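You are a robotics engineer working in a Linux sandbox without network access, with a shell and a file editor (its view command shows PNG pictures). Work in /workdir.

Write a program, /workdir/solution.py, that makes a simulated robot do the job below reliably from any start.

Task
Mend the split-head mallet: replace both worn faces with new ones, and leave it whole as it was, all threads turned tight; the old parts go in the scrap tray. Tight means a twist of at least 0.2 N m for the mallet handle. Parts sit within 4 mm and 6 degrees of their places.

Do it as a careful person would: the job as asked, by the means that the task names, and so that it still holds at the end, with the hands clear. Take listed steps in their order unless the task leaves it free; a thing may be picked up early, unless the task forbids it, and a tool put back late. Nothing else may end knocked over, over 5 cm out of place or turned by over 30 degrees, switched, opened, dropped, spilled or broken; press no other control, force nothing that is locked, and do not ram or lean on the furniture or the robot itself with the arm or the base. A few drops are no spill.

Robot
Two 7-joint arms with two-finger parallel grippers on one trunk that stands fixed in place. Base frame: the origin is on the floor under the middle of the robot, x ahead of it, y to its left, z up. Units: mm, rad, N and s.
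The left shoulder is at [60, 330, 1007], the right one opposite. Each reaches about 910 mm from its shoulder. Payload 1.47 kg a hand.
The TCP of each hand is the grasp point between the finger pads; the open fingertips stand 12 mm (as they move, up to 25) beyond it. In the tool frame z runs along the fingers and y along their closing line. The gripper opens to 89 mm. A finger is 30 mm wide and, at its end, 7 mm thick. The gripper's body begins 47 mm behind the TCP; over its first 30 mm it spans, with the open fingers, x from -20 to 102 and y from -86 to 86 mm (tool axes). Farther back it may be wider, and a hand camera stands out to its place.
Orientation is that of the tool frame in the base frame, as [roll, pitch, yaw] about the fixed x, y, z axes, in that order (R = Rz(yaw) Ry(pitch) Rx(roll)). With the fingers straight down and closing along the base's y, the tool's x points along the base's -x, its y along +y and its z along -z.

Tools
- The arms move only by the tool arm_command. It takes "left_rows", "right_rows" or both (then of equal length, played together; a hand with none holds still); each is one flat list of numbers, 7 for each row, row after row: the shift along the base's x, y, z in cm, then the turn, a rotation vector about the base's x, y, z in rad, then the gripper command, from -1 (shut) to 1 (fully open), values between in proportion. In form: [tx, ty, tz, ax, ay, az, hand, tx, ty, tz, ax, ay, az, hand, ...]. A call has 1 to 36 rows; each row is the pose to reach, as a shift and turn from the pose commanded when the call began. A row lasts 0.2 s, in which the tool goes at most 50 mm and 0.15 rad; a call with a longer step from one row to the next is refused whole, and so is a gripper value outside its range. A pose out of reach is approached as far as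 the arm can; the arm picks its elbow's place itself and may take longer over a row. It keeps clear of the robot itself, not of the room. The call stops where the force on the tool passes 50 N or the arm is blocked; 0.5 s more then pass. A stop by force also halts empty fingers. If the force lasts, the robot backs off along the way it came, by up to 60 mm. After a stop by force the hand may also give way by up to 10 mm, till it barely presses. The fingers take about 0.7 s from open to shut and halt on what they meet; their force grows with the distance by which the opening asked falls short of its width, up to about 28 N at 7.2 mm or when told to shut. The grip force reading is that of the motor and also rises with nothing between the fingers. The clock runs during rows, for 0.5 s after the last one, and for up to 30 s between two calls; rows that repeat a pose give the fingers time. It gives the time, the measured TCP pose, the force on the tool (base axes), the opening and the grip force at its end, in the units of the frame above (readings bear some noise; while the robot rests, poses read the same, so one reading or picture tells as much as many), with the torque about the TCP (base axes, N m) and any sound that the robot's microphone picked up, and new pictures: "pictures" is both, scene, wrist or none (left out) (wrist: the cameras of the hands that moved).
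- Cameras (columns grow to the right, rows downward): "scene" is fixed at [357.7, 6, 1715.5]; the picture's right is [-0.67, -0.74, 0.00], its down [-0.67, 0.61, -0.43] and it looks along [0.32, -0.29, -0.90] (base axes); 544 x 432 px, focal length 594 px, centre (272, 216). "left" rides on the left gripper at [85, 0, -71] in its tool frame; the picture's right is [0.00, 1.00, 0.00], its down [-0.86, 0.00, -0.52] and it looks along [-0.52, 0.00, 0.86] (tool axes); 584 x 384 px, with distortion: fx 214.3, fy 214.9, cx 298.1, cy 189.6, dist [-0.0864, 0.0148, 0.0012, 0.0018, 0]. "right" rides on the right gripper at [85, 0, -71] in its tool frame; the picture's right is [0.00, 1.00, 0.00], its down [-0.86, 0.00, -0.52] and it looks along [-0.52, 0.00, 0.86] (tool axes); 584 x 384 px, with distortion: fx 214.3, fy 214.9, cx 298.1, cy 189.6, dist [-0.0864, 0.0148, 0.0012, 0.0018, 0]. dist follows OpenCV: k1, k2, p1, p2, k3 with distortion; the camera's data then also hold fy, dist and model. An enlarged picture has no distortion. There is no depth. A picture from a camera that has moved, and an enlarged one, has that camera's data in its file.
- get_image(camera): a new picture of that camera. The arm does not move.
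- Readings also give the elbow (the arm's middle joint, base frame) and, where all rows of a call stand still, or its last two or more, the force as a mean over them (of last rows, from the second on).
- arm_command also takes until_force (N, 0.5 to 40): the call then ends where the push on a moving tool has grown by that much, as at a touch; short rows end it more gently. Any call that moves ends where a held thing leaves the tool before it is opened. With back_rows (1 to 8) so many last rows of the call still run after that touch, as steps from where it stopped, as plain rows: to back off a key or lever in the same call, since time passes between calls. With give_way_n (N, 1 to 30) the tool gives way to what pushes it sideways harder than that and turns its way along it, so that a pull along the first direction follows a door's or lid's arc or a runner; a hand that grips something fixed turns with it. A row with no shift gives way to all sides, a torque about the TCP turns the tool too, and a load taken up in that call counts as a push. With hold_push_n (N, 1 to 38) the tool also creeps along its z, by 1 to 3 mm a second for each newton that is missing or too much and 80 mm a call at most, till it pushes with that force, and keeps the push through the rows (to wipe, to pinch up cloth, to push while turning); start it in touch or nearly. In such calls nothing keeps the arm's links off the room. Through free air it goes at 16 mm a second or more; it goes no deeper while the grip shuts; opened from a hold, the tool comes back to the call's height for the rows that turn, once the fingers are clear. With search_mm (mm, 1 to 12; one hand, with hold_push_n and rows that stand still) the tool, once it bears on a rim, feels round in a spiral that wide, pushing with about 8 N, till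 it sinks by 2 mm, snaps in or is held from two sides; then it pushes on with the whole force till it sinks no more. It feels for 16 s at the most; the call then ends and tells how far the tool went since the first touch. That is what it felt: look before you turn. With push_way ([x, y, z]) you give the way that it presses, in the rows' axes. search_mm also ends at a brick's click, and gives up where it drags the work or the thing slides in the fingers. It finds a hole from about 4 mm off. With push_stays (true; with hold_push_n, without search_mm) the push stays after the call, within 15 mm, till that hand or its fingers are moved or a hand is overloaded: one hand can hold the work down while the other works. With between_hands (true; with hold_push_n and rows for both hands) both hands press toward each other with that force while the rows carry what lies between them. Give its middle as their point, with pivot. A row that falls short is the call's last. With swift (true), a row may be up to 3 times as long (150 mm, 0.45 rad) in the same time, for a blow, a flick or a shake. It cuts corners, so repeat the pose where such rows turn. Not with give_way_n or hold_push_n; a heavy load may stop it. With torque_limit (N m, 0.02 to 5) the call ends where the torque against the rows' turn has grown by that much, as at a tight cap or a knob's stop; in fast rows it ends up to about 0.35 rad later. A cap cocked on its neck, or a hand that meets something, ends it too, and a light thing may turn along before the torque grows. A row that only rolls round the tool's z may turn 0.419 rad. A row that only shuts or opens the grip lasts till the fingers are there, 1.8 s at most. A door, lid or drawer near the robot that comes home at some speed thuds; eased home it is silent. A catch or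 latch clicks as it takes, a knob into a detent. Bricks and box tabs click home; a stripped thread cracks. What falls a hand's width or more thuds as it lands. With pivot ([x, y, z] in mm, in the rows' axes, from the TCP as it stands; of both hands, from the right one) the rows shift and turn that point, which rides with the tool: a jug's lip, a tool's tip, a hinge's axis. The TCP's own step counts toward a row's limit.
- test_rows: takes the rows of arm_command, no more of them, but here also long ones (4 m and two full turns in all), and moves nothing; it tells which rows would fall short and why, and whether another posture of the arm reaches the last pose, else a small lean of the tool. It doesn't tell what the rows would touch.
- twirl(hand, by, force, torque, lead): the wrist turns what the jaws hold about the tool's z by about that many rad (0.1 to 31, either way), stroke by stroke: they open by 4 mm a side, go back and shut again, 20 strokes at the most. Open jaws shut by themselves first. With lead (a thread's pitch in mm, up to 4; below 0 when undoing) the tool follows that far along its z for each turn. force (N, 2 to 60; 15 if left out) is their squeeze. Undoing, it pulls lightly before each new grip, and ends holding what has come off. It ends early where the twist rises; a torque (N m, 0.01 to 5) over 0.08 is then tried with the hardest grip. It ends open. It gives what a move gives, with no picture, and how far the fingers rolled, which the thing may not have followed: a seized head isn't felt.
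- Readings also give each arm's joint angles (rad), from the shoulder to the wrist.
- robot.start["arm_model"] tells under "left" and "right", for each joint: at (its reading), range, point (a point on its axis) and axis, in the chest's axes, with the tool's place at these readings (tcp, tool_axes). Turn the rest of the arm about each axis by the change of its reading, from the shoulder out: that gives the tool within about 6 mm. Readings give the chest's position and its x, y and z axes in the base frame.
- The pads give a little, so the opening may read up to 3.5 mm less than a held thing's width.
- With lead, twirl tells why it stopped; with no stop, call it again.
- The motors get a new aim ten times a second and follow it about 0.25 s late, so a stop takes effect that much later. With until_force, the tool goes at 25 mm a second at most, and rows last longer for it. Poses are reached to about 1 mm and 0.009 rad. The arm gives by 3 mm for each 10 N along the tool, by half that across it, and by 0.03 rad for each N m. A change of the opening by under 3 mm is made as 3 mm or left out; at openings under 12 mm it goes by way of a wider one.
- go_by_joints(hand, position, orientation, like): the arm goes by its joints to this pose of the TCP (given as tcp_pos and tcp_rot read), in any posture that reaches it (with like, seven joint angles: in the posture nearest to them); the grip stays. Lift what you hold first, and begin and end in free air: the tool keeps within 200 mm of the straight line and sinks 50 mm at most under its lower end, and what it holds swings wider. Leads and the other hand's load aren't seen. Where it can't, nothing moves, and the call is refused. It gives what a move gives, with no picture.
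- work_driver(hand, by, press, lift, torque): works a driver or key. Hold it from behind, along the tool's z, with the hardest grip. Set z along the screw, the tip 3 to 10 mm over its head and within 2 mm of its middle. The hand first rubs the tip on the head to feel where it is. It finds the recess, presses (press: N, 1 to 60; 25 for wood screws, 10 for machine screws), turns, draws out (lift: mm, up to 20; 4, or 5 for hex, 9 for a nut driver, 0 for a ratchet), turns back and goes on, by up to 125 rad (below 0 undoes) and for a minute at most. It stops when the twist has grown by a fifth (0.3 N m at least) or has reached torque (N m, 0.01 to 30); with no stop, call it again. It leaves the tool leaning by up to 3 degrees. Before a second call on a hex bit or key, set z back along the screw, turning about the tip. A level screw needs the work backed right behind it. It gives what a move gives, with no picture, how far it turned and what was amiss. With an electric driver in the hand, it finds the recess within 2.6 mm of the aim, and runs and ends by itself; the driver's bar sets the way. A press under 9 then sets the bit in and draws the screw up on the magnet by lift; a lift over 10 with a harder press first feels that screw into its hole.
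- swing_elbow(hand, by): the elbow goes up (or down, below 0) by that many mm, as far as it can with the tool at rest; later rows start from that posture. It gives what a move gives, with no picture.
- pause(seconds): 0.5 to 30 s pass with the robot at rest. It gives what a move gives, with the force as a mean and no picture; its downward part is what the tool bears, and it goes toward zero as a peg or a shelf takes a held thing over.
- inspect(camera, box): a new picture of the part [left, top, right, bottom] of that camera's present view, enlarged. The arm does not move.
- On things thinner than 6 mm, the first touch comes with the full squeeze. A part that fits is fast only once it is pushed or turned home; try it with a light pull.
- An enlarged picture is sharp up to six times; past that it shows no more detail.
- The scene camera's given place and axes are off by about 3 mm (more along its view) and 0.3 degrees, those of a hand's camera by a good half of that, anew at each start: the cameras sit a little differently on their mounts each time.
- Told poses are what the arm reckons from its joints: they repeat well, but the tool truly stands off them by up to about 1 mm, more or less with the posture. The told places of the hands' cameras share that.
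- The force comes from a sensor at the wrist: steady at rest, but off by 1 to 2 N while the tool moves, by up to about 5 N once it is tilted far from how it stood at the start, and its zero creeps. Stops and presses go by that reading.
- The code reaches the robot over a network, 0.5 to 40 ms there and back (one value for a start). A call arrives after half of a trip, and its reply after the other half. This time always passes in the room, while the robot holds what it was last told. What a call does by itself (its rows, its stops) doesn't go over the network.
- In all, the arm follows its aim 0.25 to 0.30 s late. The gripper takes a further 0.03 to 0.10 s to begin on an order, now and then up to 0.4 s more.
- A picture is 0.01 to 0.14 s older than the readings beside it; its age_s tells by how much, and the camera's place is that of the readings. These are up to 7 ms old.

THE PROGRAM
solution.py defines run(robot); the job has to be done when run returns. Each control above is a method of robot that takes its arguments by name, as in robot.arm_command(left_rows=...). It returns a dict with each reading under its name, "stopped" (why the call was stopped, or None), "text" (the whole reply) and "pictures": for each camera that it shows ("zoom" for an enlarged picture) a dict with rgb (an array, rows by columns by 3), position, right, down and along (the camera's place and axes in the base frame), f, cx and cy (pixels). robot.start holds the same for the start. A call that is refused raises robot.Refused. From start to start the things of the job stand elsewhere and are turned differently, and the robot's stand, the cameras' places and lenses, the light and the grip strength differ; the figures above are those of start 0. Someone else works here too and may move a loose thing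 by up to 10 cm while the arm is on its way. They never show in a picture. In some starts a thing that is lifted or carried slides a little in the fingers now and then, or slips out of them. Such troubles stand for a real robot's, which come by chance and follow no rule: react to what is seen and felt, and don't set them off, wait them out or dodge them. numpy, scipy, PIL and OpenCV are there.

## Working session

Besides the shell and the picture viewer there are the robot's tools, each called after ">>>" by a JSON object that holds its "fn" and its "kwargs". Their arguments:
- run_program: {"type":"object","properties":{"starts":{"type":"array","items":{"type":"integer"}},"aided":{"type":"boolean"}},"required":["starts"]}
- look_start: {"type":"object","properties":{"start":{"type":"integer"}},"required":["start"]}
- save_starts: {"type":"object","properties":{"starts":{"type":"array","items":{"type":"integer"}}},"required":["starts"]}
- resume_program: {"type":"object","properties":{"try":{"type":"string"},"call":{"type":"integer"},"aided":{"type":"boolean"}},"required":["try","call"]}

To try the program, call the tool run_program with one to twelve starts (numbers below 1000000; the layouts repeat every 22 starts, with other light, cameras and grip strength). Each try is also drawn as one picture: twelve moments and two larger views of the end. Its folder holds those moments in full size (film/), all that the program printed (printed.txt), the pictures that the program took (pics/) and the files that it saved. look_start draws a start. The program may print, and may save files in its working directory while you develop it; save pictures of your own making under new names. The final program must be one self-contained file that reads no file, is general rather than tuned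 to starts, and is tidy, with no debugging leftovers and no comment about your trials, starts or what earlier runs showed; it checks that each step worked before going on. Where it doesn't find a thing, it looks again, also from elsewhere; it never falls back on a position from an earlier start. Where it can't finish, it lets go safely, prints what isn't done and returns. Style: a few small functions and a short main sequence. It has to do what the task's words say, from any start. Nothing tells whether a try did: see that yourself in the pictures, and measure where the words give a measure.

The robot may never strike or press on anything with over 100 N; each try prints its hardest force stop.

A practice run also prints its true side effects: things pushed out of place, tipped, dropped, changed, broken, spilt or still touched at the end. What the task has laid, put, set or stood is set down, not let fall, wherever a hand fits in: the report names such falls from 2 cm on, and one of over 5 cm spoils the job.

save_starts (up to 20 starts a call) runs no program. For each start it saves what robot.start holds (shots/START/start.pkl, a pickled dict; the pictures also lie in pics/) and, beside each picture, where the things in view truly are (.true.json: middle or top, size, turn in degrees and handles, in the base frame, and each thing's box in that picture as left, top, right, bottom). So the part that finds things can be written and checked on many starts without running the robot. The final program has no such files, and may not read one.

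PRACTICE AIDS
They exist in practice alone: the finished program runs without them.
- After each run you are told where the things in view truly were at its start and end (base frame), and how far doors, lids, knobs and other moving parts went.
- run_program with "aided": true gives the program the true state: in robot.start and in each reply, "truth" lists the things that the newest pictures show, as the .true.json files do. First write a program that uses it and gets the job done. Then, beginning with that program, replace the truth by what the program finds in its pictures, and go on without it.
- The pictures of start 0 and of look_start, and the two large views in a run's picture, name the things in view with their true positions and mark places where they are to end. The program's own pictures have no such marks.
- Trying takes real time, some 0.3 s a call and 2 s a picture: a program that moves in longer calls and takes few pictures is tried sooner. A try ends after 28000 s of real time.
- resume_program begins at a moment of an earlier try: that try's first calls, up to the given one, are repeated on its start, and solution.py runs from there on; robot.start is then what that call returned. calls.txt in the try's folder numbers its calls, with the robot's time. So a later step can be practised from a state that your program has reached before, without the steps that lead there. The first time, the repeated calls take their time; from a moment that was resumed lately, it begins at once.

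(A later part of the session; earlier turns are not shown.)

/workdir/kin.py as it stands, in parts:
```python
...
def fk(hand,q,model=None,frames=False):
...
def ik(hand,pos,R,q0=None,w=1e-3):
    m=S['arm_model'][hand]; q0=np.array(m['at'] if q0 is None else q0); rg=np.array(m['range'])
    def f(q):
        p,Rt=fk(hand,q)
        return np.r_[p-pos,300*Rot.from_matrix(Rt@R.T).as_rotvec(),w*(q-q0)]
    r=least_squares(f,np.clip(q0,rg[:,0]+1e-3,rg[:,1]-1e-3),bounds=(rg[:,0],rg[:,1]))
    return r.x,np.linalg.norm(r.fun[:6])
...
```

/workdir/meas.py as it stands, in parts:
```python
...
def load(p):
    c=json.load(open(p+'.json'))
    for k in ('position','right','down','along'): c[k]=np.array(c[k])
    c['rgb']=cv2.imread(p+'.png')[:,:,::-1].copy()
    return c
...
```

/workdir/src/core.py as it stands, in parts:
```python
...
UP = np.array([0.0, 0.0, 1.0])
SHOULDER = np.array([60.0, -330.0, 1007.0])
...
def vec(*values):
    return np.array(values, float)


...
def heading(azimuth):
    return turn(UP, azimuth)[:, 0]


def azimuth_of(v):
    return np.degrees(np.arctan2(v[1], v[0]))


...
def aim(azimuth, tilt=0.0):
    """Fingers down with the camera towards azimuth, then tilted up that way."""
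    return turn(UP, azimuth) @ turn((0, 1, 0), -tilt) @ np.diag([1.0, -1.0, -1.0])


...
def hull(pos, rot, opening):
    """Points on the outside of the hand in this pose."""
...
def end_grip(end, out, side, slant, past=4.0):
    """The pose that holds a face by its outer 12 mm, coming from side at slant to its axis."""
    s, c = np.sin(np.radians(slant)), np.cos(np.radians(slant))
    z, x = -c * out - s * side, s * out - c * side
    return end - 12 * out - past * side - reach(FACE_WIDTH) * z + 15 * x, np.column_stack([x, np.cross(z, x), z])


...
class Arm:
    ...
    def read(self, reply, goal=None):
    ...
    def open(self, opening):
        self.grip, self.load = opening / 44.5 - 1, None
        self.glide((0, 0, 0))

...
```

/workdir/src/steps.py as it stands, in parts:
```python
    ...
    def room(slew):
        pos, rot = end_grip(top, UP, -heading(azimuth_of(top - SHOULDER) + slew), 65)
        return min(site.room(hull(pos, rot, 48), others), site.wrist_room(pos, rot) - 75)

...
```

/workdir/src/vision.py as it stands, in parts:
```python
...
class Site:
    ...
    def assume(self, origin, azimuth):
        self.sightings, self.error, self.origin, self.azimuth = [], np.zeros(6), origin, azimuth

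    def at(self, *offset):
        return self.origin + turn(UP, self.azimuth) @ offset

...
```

>>> {"fn": "run_program", "kwargs": {"starts": [174,182,144,147,161,150], "aided": true}}

```text
start 174: the program ran to its end; ended at 306 s after 93 calls; force stops 0; side effects: none; picture: runs/041_start174/film.png
truly, at the start (base frame, mm): new face middle [642.0, -210.0, 757.0], turned 51.0 degrees; new face middle [732.0, -286.0, 757.0], turned 45.0 degrees; mallet jaw middle [705.0, -130.0, 793.0], turned -90.0 degrees; mallet handle middle [705.0, -130.0, 917.0], turned -90.0 degrees; worn face middle [705.0, -95.0, 776.0], turned -177.0 degrees; worn face middle [705.0, -165.0, 776.0], turned -165.0 degrees; scrap top [700.0, 57.0, 744.0], turned -88.0 degrees
truly, at the end (base frame, mm): new face middle [642.0, -210.0, 757.0], turned 51.0 degrees; new face middle [732.0, -286.0, 757.0], turned 45.0 degrees; mallet jaw middle [705.0, -130.0, 793.0], turned -91.0 degrees; mallet handle middle [705.0, -130.0, 920.0], turned 0.0 degrees; worn face middle [706.0, -94.0, 776.0], turned -1.0 degrees; worn face middle [704.0, -166.0, 776.0], turned 178.0 degrees; scrap top [700.0, 57.0, 744.0], turned -88.0 degrees; mallet crown middle [705.0, -130.0, 787.0], turned -91.0 degrees; nail set middle [684.0, 216.0, 756.0], turned -90.0 degrees; mallet leaflet middle [838.0, -45.0, 890.0], turned -92.0 degrees; green curved claw hammer middle [690.0, 314.0, 751.0], turned -90.0 degrees; scrap tray middle [700.0, 57.0, 753.0], turned -88.0 degrees; yellow tack hammer middle [678.0, 448.0, 748.0], turned -90.0 degrees; hammer peg middle [622.0, 561.0, 782.0], turned -90.0 degrees; hammer peg middle [664.0, 561.0, 782.0], turned -90.0 degrees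; hammer peg middle [706.0, 561.0, 782.0], turned -90.0 degrees
up 11 lean 1.2 off -3.4
[635.0, -130.0, 848.0] tilt 0 hand [ 636. -132.  913.]
rolled 7.994  [705.0, -130.0, 920.0] tilt 0 hand [ 707. -132.  986.]

start 182: the program ran to its end; ended at 299 s after 93 calls; force stops 0; side effects: none; picture: runs/041_start182/film.png
truly, at the start (base frame, mm): new face middle [840.0, -441.0, 757.0], turned 21.0 degrees; new face middle [595.0, -314.0, 757.0], turned 12.0 degrees; mallet jaw middle [705.0, -130.0, 793.0], turned -90.0 degrees; mallet handle middle [705.0, -130.0, 917.0], turned -90.0 degrees; worn face middle [705.0, -95.0, 776.0], turned -177.0 degrees; worn face middle [705.0, -165.0, 776.0], turned -165.0 degrees; scrap top [620.0, 31.0, 744.0], turned 76.0 degrees
truly, at the end (base frame, mm): new face middle [840.0, -441.0, 757.0], turned 21.0 degrees; new face middle [595.0, -314.0, 757.0], turned 12.0 degrees; mallet jaw middle [705.0, -130.0, 793.0], turned -91.0 degrees; mallet handle middle [705.0, -130.0, 920.0], turned 62.0 degrees; worn face middle [706.0, -95.0, 776.0], turned 0.0 degrees; worn face middle [705.0, -166.0, 776.0], turned 169.0 degrees; scrap top [620.0, 31.0, 744.0], turned 76.0 degrees; mallet crown middle [705.0, -130.0, 787.0], turned -91.0 degrees; mallet leaflet middle [824.0, -63.0, 890.0], turned -88.0 degrees; nail set middle [684.0, 216.0, 756.0], turned -90.0 degrees; scrap tray middle [620.0, 31.0, 753.0], turned 76.0 degrees; green curved claw hammer middle [690.0, 314.0, 751.0], turned -90.0 degrees; yellow tack hammer middle [678.0, 448.0, 748.0], turned -90.0 degrees; hammer peg middle [622.0, 561.0, 782.0], turned -90.0 degrees; hammer peg middle [664.0, 561.0, 782.0], turned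 -90.0 degrees; hammer peg middle [706.0, 561.0, 782.0], turned -90.0 degrees
up 17 lean -1.8 off -2.4
[625.0, -127.0, 848.0] tilt 0 hand [ 626. -128.  910.]
rolled 7.994  [705.0, -130.0, 920.0] tilt 0 hand [ 706. -131.  984.]

start 144: the program ran to its end; ended at 298 s after 93 calls; force stops 0; side effects: none; picture: runs/041_start144/film.png
truly, at the start (base frame, mm): new face middle [646.0, -293.0, 757.0], turned -85.0 degrees; new face middle [588.0, -392.0, 757.0], turned -125.0 degrees; mallet jaw middle [705.0, -130.0, 793.0], turned -90.0 degrees; mallet handle middle [705.0, -130.0, 917.0], turned -90.0 degrees; worn face middle [705.0, -95.0, 776.0], turned -177.0 degrees; worn face middle [705.0, -165.0, 776.0], turned -165.0 degrees; scrap top [696.0, 58.0, 744.0], turned -125.0 degrees
truly, at the end (base frame, mm): new face middle [646.0, -293.0, 757.0], turned -85.0 degrees; new face middle [588.0, -392.0, 757.0], turned -125.0 degrees; mallet jaw middle [705.0, -130.0, 793.0], turned -91.0 degrees; mallet handle middle [705.0, -130.0, 920.0], turned 59.0 degrees; worn face middle [706.0, -95.0, 776.0], turned 177.0 degrees; worn face middle [705.0, -166.0, 776.0], turned 179.0 degrees; scrap top [696.0, 58.0, 744.0], turned -125.0 degrees; mallet crown middle [705.0, -130.0, 787.0], turned -91.0 degrees; mallet leaflet middle [837.0, -173.0, 890.0], turned -90.0 degrees; nail set middle [684.0, 216.0, 756.0], turned -90.0 degrees; green curved claw hammer middle [690.0, 314.0, 751.0], turned -90.0 degrees; scrap tray middle [696.0, 58.0, 753.0], turned -125.0 degrees; yellow tack hammer middle [678.0, 448.0, 748.0], turned -90.0 degrees; hammer peg middle [622.0, 561.0, 782.0], turned -90.0 degrees; hammer peg middle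 [664.0, 561.0, 782.0], turned -90.0 degrees; hammer peg middle [706.0, 561.0, 782.0], turned -90.0 degrees
up 2 lean -0.1 off -3.4
[629.0, -129.0, 848.0] tilt 0 hand [ 629. -129.  911.]
rolled 7.994  [705.0, -130.0, 920.0] tilt 0 hand [ 705. -130.  984.]

start 147: the program ran to its end; ended at 300 s after 92 calls; force stops 0; side effects: none; picture: runs/041_start147/film.png
truly, at the start (base frame, mm): new face middle [803.0, -429.0, 757.0], turned 45.0 degrees; new face middle [663.0, -405.0, 757.0], turned -19.0 degrees; mallet jaw middle [705.0, -130.0, 793.0], turned -90.0 degrees; mallet handle middle [705.0, -130.0, 917.0], turned -90.0 degrees; worn face middle [705.0, -95.0, 776.0], turned -177.0 degrees; worn face middle [705.0, -165.0, 776.0], turned -165.0 degrees; scrap top [608.0, 60.0, 744.0], turned -90.0 degrees; scrap tray middle [608.0, 60.0, 753.0], turned -90.0 degrees
truly, at the end (base frame, mm): new face middle [803.0, -429.0, 757.0], turned 45.0 degrees; new face middle [663.0, -405.0, 757.0], turned -19.0 degrees; mallet jaw middle [706.0, -130.0, 793.0], turned -90.0 degrees; mallet handle middle [706.0, -130.0, 920.0], turned 60.0 degrees; worn face middle [706.0, -95.0, 776.0], turned 179.0 degrees; worn face middle [705.0, -166.0, 776.0], turned 179.0 degrees; scrap top [608.0, 60.0, 744.0], turned -90.0 degrees; mallet crown middle [706.0, -130.0, 787.0], turned -90.0 degrees; nail set middle [684.0, 216.0, 756.0], turned -90.0 degrees; mallet leaflet middle [843.0, -173.0, 890.0], turned -90.0 degrees; scrap tray middle [608.0, 60.0, 753.0], turned -90.0 degrees; green curved claw hammer middle [690.0, 314.0, 751.0], turned -90.0 degrees; yellow tack hammer middle [678.0, 448.0, 748.0], turned -90.0 degrees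; hammer peg middle [622.0, 561.0, 782.0], turned -90.0 degrees; hammer peg middle [664.0, 561.0, 782.0], turned -90.0 degrees; hammer peg middle [706.0, 561.0, 782.0], turned -90.0 degrees
up 10 lean -2.3 off -0.6
[625.0, -126.0, 848.0] tilt 0 hand [ 627. -129.  910.]
rolled 7.994  [706.0, -130.0, 920.0] tilt 0 hand [ 706. -132.  984.]

start 161: the program ran to its end; ended at 296 s after 92 calls; force stops 0; side effects: none; picture: runs/041_start161/film.png
truly, at the start (base frame, mm): new face middle [732.0, -486.0, 757.0], turned 169.0 degrees; new face middle [580.0, -334.0, 757.0], turned 67.0 degrees; mallet jaw middle [705.0, -230.0, 793.0], turned -90.0 degrees; mallet handle middle [705.0, -230.0, 917.0], turned -90.0 degrees; worn face middle [705.0, -195.0, 776.0], turned -177.0 degrees; worn face middle [705.0, -265.0, 776.0], turned -165.0 degrees; scrap top [642.0, -47.0, 744.0], turned -64.0 degrees
truly, at the end (base frame, mm): new face middle [732.0, -486.0, 757.0], turned 169.0 degrees; new face middle [580.0, -334.0, 757.0], turned 67.0 degrees; mallet jaw middle [706.0, -230.0, 793.0], turned -90.0 degrees; mallet handle middle [706.0, -230.0, 920.0], turned 50.0 degrees; worn face middle [706.0, -195.0, 776.0], turned -2.0 degrees; worn face middle [705.0, -266.0, 776.0], turned -1.0 degrees; scrap top [642.0, -47.0, 744.0], turned -64.0 degrees; mallet crown middle [706.0, -230.0, 787.0], turned -90.0 degrees; mallet leaflet middle [839.0, -255.0, 890.0], turned -89.0 degrees; hammer peg middle [622.0, 461.0, 782.0], turned -90.0 degrees; nail set middle [684.0, 116.0, 756.0], turned -90.0 degrees; hammer peg middle [664.0, 461.0, 782.0], turned -90.0 degrees; scrap tray middle [642.0, -47.0, 753.0], turned -64.0 degrees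; green curved claw hammer middle [690.0, 214.0, 751.0], turned -90.0 degrees; yellow tack hammer middle [678.0, 348.0, 748.0], turned -90.0 degrees; hammer peg middle [622.0, 509.0, 782.0], turned -90.0 degrees
up 1 lean -0.3 off -2.8
[630.0, -228.0, 848.0] tilt 0 hand [ 631. -228.  910.]
rolled 7.994  [706.0, -230.0, 920.0] tilt 0 hand [ 707. -231.  983.]

start 150: the program ran to its end; ended at 308 s after 98 calls; force stops 0; side effects: none; picture: runs/041_start150/film.png
truly, at the start (base frame, mm): new face middle [601.0, -361.0, 757.0], turned -149.0 degrees; new face middle [657.0, -227.0, 757.0], turned 148.0 degrees; mallet jaw middle [705.0, -130.0, 793.0], turned -90.0 degrees; mallet handle middle [705.0, -130.0, 917.0], turned -90.0 degrees; worn face middle [705.0, -95.0, 776.0], turned -177.0 degrees; worn face middle [705.0, -165.0, 776.0], turned -165.0 degrees; scrap top [632.0, 62.0, 744.0], turned -106.0 degrees; scrap tray middle [632.0, 62.0, 753.0], turned -106.0 degrees
truly, at the end (base frame, mm): new face middle [601.0, -361.0, 757.0], turned -149.0 degrees; new face middle [657.0, -227.0, 757.0], turned 148.0 degrees; mallet jaw middle [705.0, -130.0, 793.0], turned -91.0 degrees; mallet handle middle [705.0, -130.0, 920.0], turned 61.0 degrees; worn face middle [706.0, -95.0, 776.0], turned 0.0 degrees; worn face middle [704.0, -166.0, 776.0], turned 177.0 degrees; scrap top [632.0, 62.0, 744.0], turned -106.0 degrees; mallet crown middle [705.0, -130.0, 787.0], turned -92.0 degrees; mallet leaflet middle [822.0, -100.0, 890.0], turned -90.0 degrees; nail set middle [684.0, 216.0, 756.0], turned -90.0 degrees; scrap tray middle [632.0, 62.0, 753.0], turned -106.0 degrees; green curved claw hammer middle [690.0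, 314.0, 751.0], turned -90.0 degrees; yellow tack hammer middle [678.0, 448.0, 748.0], turned -90.0 degrees; hammer peg middle [622.0, 561.0, 782.0], turned -90.0 degrees; hammer peg middle [664.0, 561.0, 782.0], turned -90.0 degrees; hammer peg middle [706.0, 561.0, 782.0], turned -90.0 degrees
up 3 lean -1.6 off -0.3
[628.0, -127.0, 848.0] tilt 0 hand [ 631. -129.  912.]
rolled 7.994  [705.0, -130.0, 920.0] tilt 0 hand [ 706. -130.  985.]
```

View /workdir/runs/037_start186/film.png

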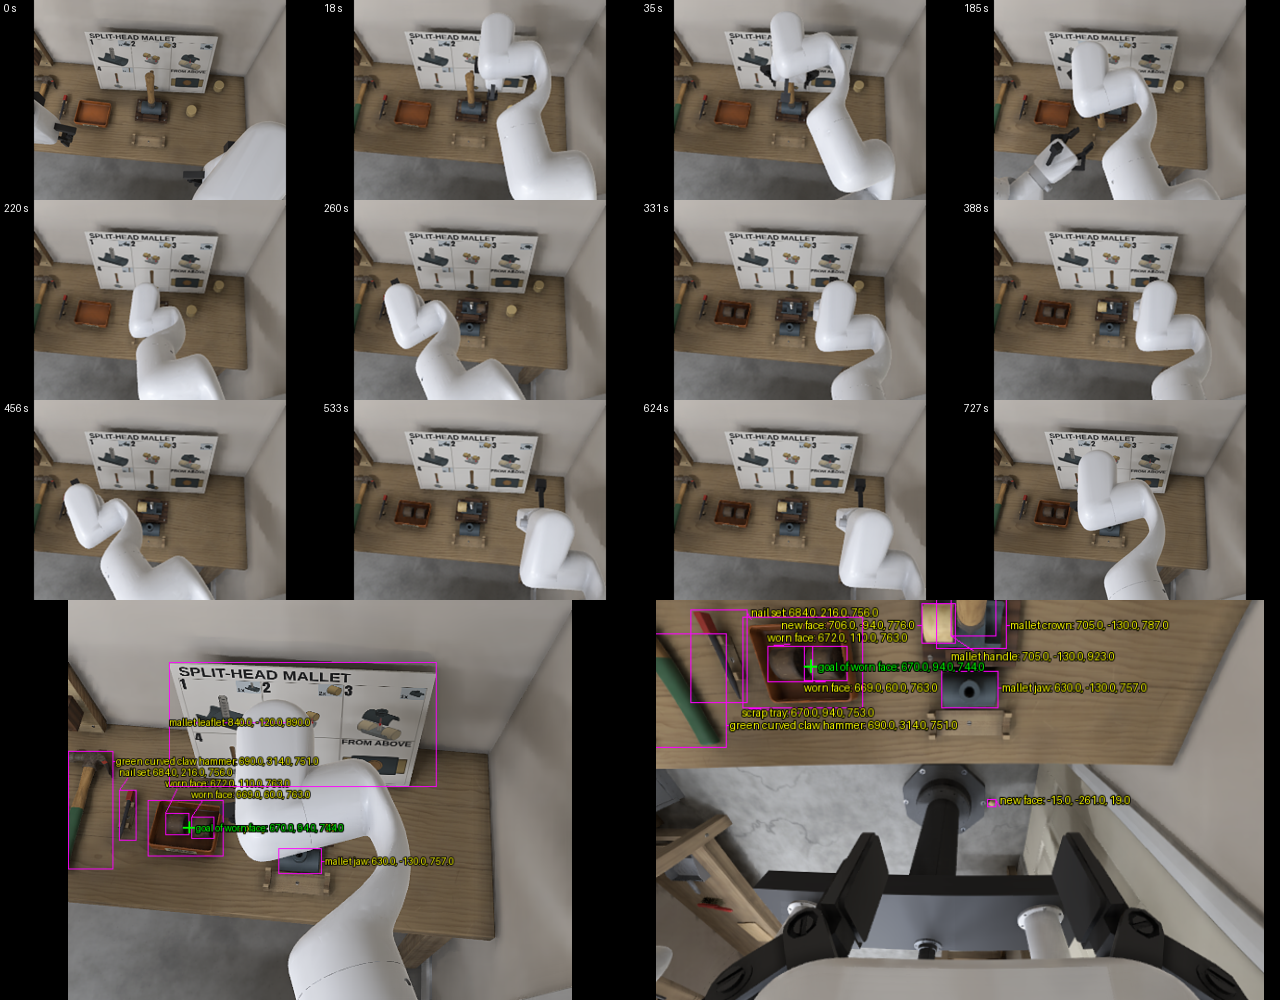

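```bash
cd /workdir && cat sl.py | head -30; python sl.py 2>&1 | cut -c1-170 | tail -40; sed -n 132,160p runs/037_start186/calls.txt | tr '\n' ';'
```

```text
# real slips: time since the grip, rise, and sideways travel
import glob,json,sys,numpy as np,os
tot=0
for f in sorted(glob.glob(f'runs/{sys.argv[1] if len(sys.argv)>1 else "0"}*/calls.jsonl')):
    R=[json.loads(l) for l in open(f)]; g=None; lifts=0; out=[]
    for i,r in enumerate(R):
        if 'right_tcp_pos' not in r or r['call'] in('get_image','inspect'): continue
        h=r['hand']
        if 'grasp' in r['by'][-3:] and 'open' not in r['by'] and r[h+'_opening']>15: g=r; lifts+=1
        st=r.get('stopped') or ''
        if g is not None and g['hand']==h and 'left the tool' in st:
            d=np.array(r[h+'_tcp_pos'])-g[h+'_tcp_pos']
            out.append(f"lift#{lifts} {'>'.join(b for b in g['by'] if b not in('glide','_g','_gl','grasp','run','renew_head','pluck'))[-34:]} t={r['time_s']-g['time_s']:.1f} d={d.round()} in {r['by'][-4:-1]}"); g=None
    if lifts>2: tot+=1
    for o in out: print(f.split('/')[1][:12],o)
print(tot)
021_start62 lift#7 take_new_face t=2.1 d=[  0.   0. 101.] in ['run', 'take_new_face', 'move']
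021_start64 lift#4 scrap_face t=4.3 d=[-55.  92.  92.] in ['look_down', 'travel', 'move']
021_start75 lift#6 take_new_face t=4.7 d=[-39.  23. 186.] in ['run', 'take_new_face']
021_start76 lift#4 scrap_face t=1.4 d=[-1.  2. 50.] in ['run', 'scrap_face', 'move']
022_start80 lift#3 park_jaw t=4.1 d=[-123.    0.   21.] in ['run', 'park_jaw', 'move']
024_start94 lift#3 park_jaw>take_jaw t=3.3 d=[-123.   -1.   57.] in ['set_down', 'travel', 'move']
025_start101 lift#12 fit_jaw>take_loose_jaw>take_jaw t=1.4 d=[-1. -0. 48.] in ['pluck', 'move', '_gl']
025_start94 lift#7 park_jaw>take_loose_jaw>take_jaw t=1.5 d=[-0.  0. 51.] in ['take_jaw', 'pluck', 'move']
025_start94 lift#10 fit_jaw>take_loose_jaw>take_jaw t=1.3 d=[-0.  1. 38.] in ['pluck', 'move', '_gl']
025_start94 lift#11 park_jaw>take_loose_jaw>take_jaw t=1.5 d=[ 0.  0. 49.] in ['pluck', 'move', '_gl']
025_start99 lift#12 park_jaw>take_loose_jaw>take_jaw t=1.8 d=[ 0.  1. 58.] in ['pluck', 'move', '_gl']
026_start103 lift#9 park_jaw>take_loose_jaw>shift_jaw t=2.7 d=[-0.  1. 99.] in ['pluck', 'move', '_gl']
026_start103 lift#11 park_jaw>take_loose_jaw>shift_jaw t=11.8 d=[ 3. 39. 37.] in ['set_down', 'move', '_gl']
026_start103 lift#16 park_jaw>take_loose_jaw t=1.4 d=[-0.  0. 49.] in ['pluck', 'move', '_gl']
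026_start103 lift#18 park_jaw>take_loose_jaw t=1.3 d=[ 0.  0. 41.] in ['take_loose_jaw', 'pluck', 'move']
026_start105 lift#4 fit_jaw>take_loose_jaw t=1.4 d=[ 0. -0. 48.] in ['take_loose_jaw', 'pluck', 'move']
026_start108 lift#5 park_jaw>take_loose_jaw>shift_jaw t=5.5 d=[-36.  63. 211.] in ['travel', 'move', '_gl']
026_start108 lift#6 park_jaw>take_loose_jaw>shift_jaw t=2.8 d=[-0. -0. 98.] in ['pluck', 'move', '_gl']
027_start114 lift#5 ces>take_worn_face>take_from_crown t=0.0 d=[0. 0. 0.] in ['_g', 'grasp', '_gl']
028_start119 lift#8 _faces>take_new_face>take_standing t=2.2 d=[ -1.   0. 100.] in ['take_standing', 'move', '_gl']
030_start137 lift#4 park_jaw>take_loose_jaw>shift_jaw t=1.8 d=[ 0. -0. 60.] in ['pluck', 'move', '_gl']
030_start138 lift#7 park_jaw>take_loose_jaw t=1.7 d=[ 0. -0. 64.] in ['pluck', 'move', '_gl']
031_start140 lift#6 _faces>take_new_face>take_standing t=1.6 d=[-0. -0. 86.] in ['take_new_face', 'take_standing', 'move']
031_start140 lift#7 _faces>take_new_face>take_standing t=8.3 d=[  8.  52. 137.] in ['seat_face', 'travel', 'move']
031_start140 lift#9 _faces>take_new_face>take_standing t=4.3 d=[-196.   29.  170.] in ['run', 'renew_head', 'recover']
031_start143 lift#7 _faces>take_new_face>take_standing t=8.6 d=[ 32.  74. 134.] in ['seat_face', 'travel', 'move']
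031_start147 lift#8 fit_jaw>take_loose_jaw t=2.2 d=[-1.  0. 86.] in ['take_loose_jaw', 'pluck', 'move']
031_start150 lift#7 _faces>take_new_face>take_standing t=7.3 d=[-37. -29. 156.] in ['renew_faces', 'take_new_face', 'ready']
033_start164 lift#4 ces>take_worn_face>take_from_crown t=4.0 d=[-32. 123.  87.] in ['set_down', 'travel', 'move']
033_start166 lift#5 ces>take_worn_face>take_from_crown t=1.6 d=[ 0.  0. 59.] in ['take_from_crown', 'pluck', 'move']
033_start168 lift#3 park_jaw t=4.7 d=[-76.   0. -20.] in ['park_jaw', 'set_down', 'move']
034_start146 lift#7 new_faces>take_new_face>take_lying t=4.7 d=[ 43. 144. 106.] in ['seat_face', 'travel', 'move']
034_start146 lift#11 fit_jaw>take_loose_jaw t=3.4 d=[75. -2. 93.] in ['renew_head', 'fit_jaw', 'move']
034_start146 lift#14 new_faces>take_new_face>take_lying t=1.9 d=[-0. -1. 69.] in ['take_lying', 'pluck', 'move']
034_start147 lift#6 w_face>take_standing>take_standing t=1.8 d=[-0. -0. 99.] in ['take_standing', 'take_standing', 'move']
034_start149 lift#6 w_face>take_standing>take_standing t=1.6 d=[-0. -0. 76.] in ['take_standing', 'take_standing', 'move']
034_start149 lift#8 new_faces>take_new_face>take_lying t=6.4 d=[ 51. 175. 105.] in ['seat_face', 'travel', 'move']
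034_start150 lift#8 w_face>take_standing>take_standing t=8.6 d=[-34. -59. 111.] in ['set_down', 'travel', 'move']
034_start150 lift#10 fit_jaw>take_loose_jaw t=1.2 d=[-0.  0. 38.] in ['take_loose_jaw', 'pluck', 'move']
125
132 347.5 s arm_command;133 348.5 s arm_command;134 350.6 s arm_command;135 352.8 s arm_command;136 355.3 s arm_command;137 356.3 s pause;138 356.3 s inspect;139 358.6 s arm_command;140 359.6 s pause;141 359.6 s get_image;142 360.6 s pause;143 360.6 s inspect;144 362.2 s arm_command;145 366.3 s go_by_joints;146 368.1 s go_by_joints;147 369.1 s pause;148 369.1 s inspect;149 370.7 s arm_command;150 371.7 s pause;151 371.7 s inspect;152 373.3 s arm_command;153 374.8 s arm_command;154 376.7 s arm_command;155 378.8 s arm_command;156 383.1 s go_by_joints;157 385.5 s arm_command;158 386.3 s arm_command;159 387.9 s go_by_joints;160 391.2 s arm_command;
```

```bash
cd /workdir && cat > sw.py <<'E'
from kin import *
import glob,json
lay=pickle.load(open('pics/lay.pkl','rb'))
rows=[]
for f in sorted(glob.glob('runs/03[34]*/calls.jsonl')):
    R=[r for r in map(json.loads,open(f)) if 'right_joint angles' in r and r['hand']=='right']
    for a,b in zip(R,R[1:]):
        if b['call']=='go_by_joints' and 'ready' in b['by'] and 'take_standing' in a['by'] and b['right_opening']>30:
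            qa,qb=np.array(a['right_joint angles']),np.array(b['right_joint angles'])
            P=np.array([fk('right',qa+(qb-qa)*k)[0] for k in np.linspace(0,1,9)])
            rows.append((f[5:17],qa[4]>1.5,round(b['time_s']-a['time_s'],1),P[::2].round().astype(int).tolist(),np.round(qa,1).tolist()))
for r in rows[::4]: print(*r)
E
python sw.py | cut -c1-230
```

```text
033_start145 True 4.0 [[609, -242, 955], [629, -205, 981], [623, -180, 974], [609, -196, 949], [611, -261, 938]] [1.0, 0.0, -0.9, 2.3, 2.5, 0.4, -2.6]
033_start153 True 3.8 [[609, -452, 954], [641, -393, 973], [641, -340, 965], [622, -325, 944], [610, -359, 937]] [0.8, 0.1, -1.1, 2.3, 2.5, 0.4, -2.6]
033_start157 True 3.9 [[594, -406, 956], [632, -367, 998], [638, -322, 994], [622, -314, 961], [609, -360, 939]] [0.9, -0.1, -1.1, 2.4, 2.6, 0.3, -2.8]
033_start161 True 3.8 [[569, -336, 955], [606, -309, 983], [616, -286, 978], [611, -299, 954], [610, -361, 938]] [0.3, -0.1, -0.4, 2.5, 2.5, 0.4, -2.7]
033_start168 True 4.0 [[610, -252, 954], [630, -212, 981], [623, -184, 974], [608, -198, 949], [610, -260, 939]] [1.0, 0.0, -0.9, 2.3, 2.5, 0.4, -2.6]
033_start172 True 4.3 [[588, -361, 956], [631, -307, 993], [635, -241, 992], [615, -219, 960], [609, -261, 939]] [0.3, -0.1, -0.4, 2.4, 2.8, 0.3, -2.9]
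034_start144 True 4.2 [[576, -392, 956], [622, -327, 987], [628, -256, 985], [612, -229, 957], [611, -260, 940]] [-0.1, -0.1, -0.0, 2.4, 2.7, 0.3, -2.8]
034_start146 True 4.1 [[596, -294, 956], [627, -251, 995], [626, -209, 990], [611, -209, 958], [611, -261, 938]] [1.0, -0.1, -0.9, 2.4, 2.6, 0.3, -2.8]
034_start149 False 3.0 [[609, -392, 954], [644, -340, 929], [653, -294, 917], [639, -266, 920], [608, -259, 938]] [0.3, 0.2, -0.2, 2.6, 0.3, -0.8, -0.1]
```

```bash
cd /workdir && cat > sw2.py <<'E'
from kin import *
import glob,json,re
G={'NOTE':lambda *a:None}; exec(open('src/core.py').read()+open('src/vision.py').read()+open('src/steps.py').read(),G)
globals().update({k:G[k] for k in('vec','UP','aim','hull','end_grip','heading','azimuth_of','SHOULDER')})
lay=pickle.load(open('pics/lay.pkl','rb')); sv={}
for f in sorted(glob.glob('runs/0[23]*/log.txt')):
    m=re.findall(r'# approach (-\d+) (-\d+) (\d+) (\S+)',open(f).read())
    if m: sv[int(f.split('start')[1].split('/')[0])%22]=[int(v) for v in m[0][:3]]
site=G['Site'].__new__(G['Site']); site.tray=None
for back,lift,rx,rz in ((620,170,-95,200),(650,75,-65,130),(670,75,-50,130)):
    res=[]
    for L in range(22):
        My,F=lay[L]; site.assume(vec(705,My,740),0); site.wall,site.edge,site.foot=sv.get(L,(-364,-200,80)); F=sorted(F)
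        for i,(x,y) in enumerate(F):
            top=vec(x,y,774); others=[vec(*F[1],766)] if i==0 else []
            s=G['best_slew'](site,top,others)
            if s<0: continue
            st=azimuth_of(top-SHOULDER); pos,rot=end_grip(top,UP,-heading(st+s),65)
            p0=pos+lift*UP-max(x-back,0)*heading(st)
            qa,e=ik('right',p0,rot,G['WRIST_OVER'],1e-1); qb,e2=ik('right',site.at(rx,-130,rz),aim(0,10),G['WRIST_DOWN'],1e-1)
            P=[fk('right',qa+(qb-qa)*k) for k in np.linspace(0,1,15)]
            res.append((min(site.room(hull(p,r,38),others) for p,r in P),min(site.room(hull(p,r,38)) for p,r in P),max(p[2] for p,r in P)-740,min(p[2] for p,r in P)-740,np.mean([p[0] for p,r in P]),e+e2))
    res=np.array(res); print(back,lift,rx,rz,'min',res.min(0).round(),'med',np.median(res,0).round(),'max',res.max(0).round())
E
python sw2.py
```

```text
620 170 -95 200 min [ 19.  19. 216.  52. 566.   0.] med [ 82. 118. 238. 200. 617.   0.] max [ 97. 170. 254. 200. 632.   0.]
650 75 -65 130 min [ 11.  19. 130.  72. 590.   0.] med [ 23. 114. 130.  87. 620.   0.] max [ 36. 134. 130. 108. 629.   0.]
670 75 -50 130 min [ 10.  19. 130.  73. 598.   0.] med [ 22. 103. 130.  86. 638.   0.] max [ 37. 121. 130. 109. 648.   0.]
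```

```bash
cd /workdir && cat fin.sh && sh fin.sh && grep -c NOTE solution.py; wc -l solution.py; python -c "import ast;ast.parse(open('solution.py').read())"; diff solution.py final_a.py | head -120
```

```text
# the final program: no notes, no spy
cd /workdir && cat src/core.py src/vision.py src/steps.py | grep -v "^ *NOTE(" > solution.py && python -c "import ast;ast.parse(open('solution.py').read())" && wc -l solution.py
1010 solution.py
0
1010 solution.py
33,35d32
< # How far above its end the handle is held as it goes back on.
< HANG = 172.0
< 
884,899d880
< def see_ferrule(site, length):
<     """The middle of the held handle's ferrule, and how far off the holder seems in the same view."""
<     guess = site.arm.pos - (length - FERRULE) * UP
<     view = site.look(guess - 25 * UP, 34)
<     drift = site.sight(view)
<     return view.outline(BRASS, guess, 12, 14, facing=site.arm.rot[:, 0])[0], drift
< 
< 
< def regrip(site, spot):
<     """Stand the handle on the bench and take it anew, plumb and at a known height."""
<     middle, _ = see_ferrule(site, stand_handle(site, spot))
<     site.arm.open(36)
<     site.arm.move(site.above(middle, HANG), step=5)
<     site.arm.grasp(KNOB_WIDTH)
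< 
< 
901,913c882,903
<     """Steer the handle's ferrule by sight till it slips over the stud."""
<     arm, clear = site.arm, HANG + STUD_TOP + 4
<     for tries in (4, 10, 26):
<         regrip(site, spot)
<         arm.move(site.above(arm.goal, clear + 4), step=20)
<         arm.move(site.above(stud, clear + 4), step=15)
<         for hop in hops()[:tries]:
<             middle, drift = see_ferrule(site, HANG)
<             arm.move(site.above(arm.pos + stud + drift + hop - middle, clear))
<             arm.touch(-14 * UP, 3, 1.5)
<             if arm.pos[2] - site.origin[2] - HANG < (STUD_TOP + THREAD_START) / 2:
<                 return
<             arm.move(site.above(arm.goal, clear))
---
>     """Hang the handle plumb, and steer its ferrule by sight till it slips over the stud."""
>     arm = site.arm
>     length = stand_handle(site, spot)
>     clear = (length + STUD_TOP + 4) * UP
>     arm.move(spot + clear)
> 
>     def ferrule():
>         guess = arm.pos - (length - FERRULE) * UP
>         view = site.look(guess - 25 * UP, 34)
>         drift = site.sight(view)
>         return view.outline(BRASS, guess, 12, 14, facing=arm.rot[:, 0])[0], drift
> 
>     hang = ferrule()[0] - arm.pos
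>     arm.move(rot=Rotation.align_vectors([-UP], [hang])[0].as_matrix() @ arm.rot)
>     arm.move(stud + clear, step=15)
>     for hop in hops():
>         middle, drift = ferrule()
>         arm.move(level(arm.pos + stud + drift + hop - middle) + (site.origin[2] * UP + clear))
>         arm.touch(-14 * UP, 3, 1.5)
>         if arm.pos[2] - site.origin[2] - length < (STUD_TOP + THREAD_START) / 2:
>             return
>         arm.move(level(arm.goal) + site.origin[2] * UP + clear)
```

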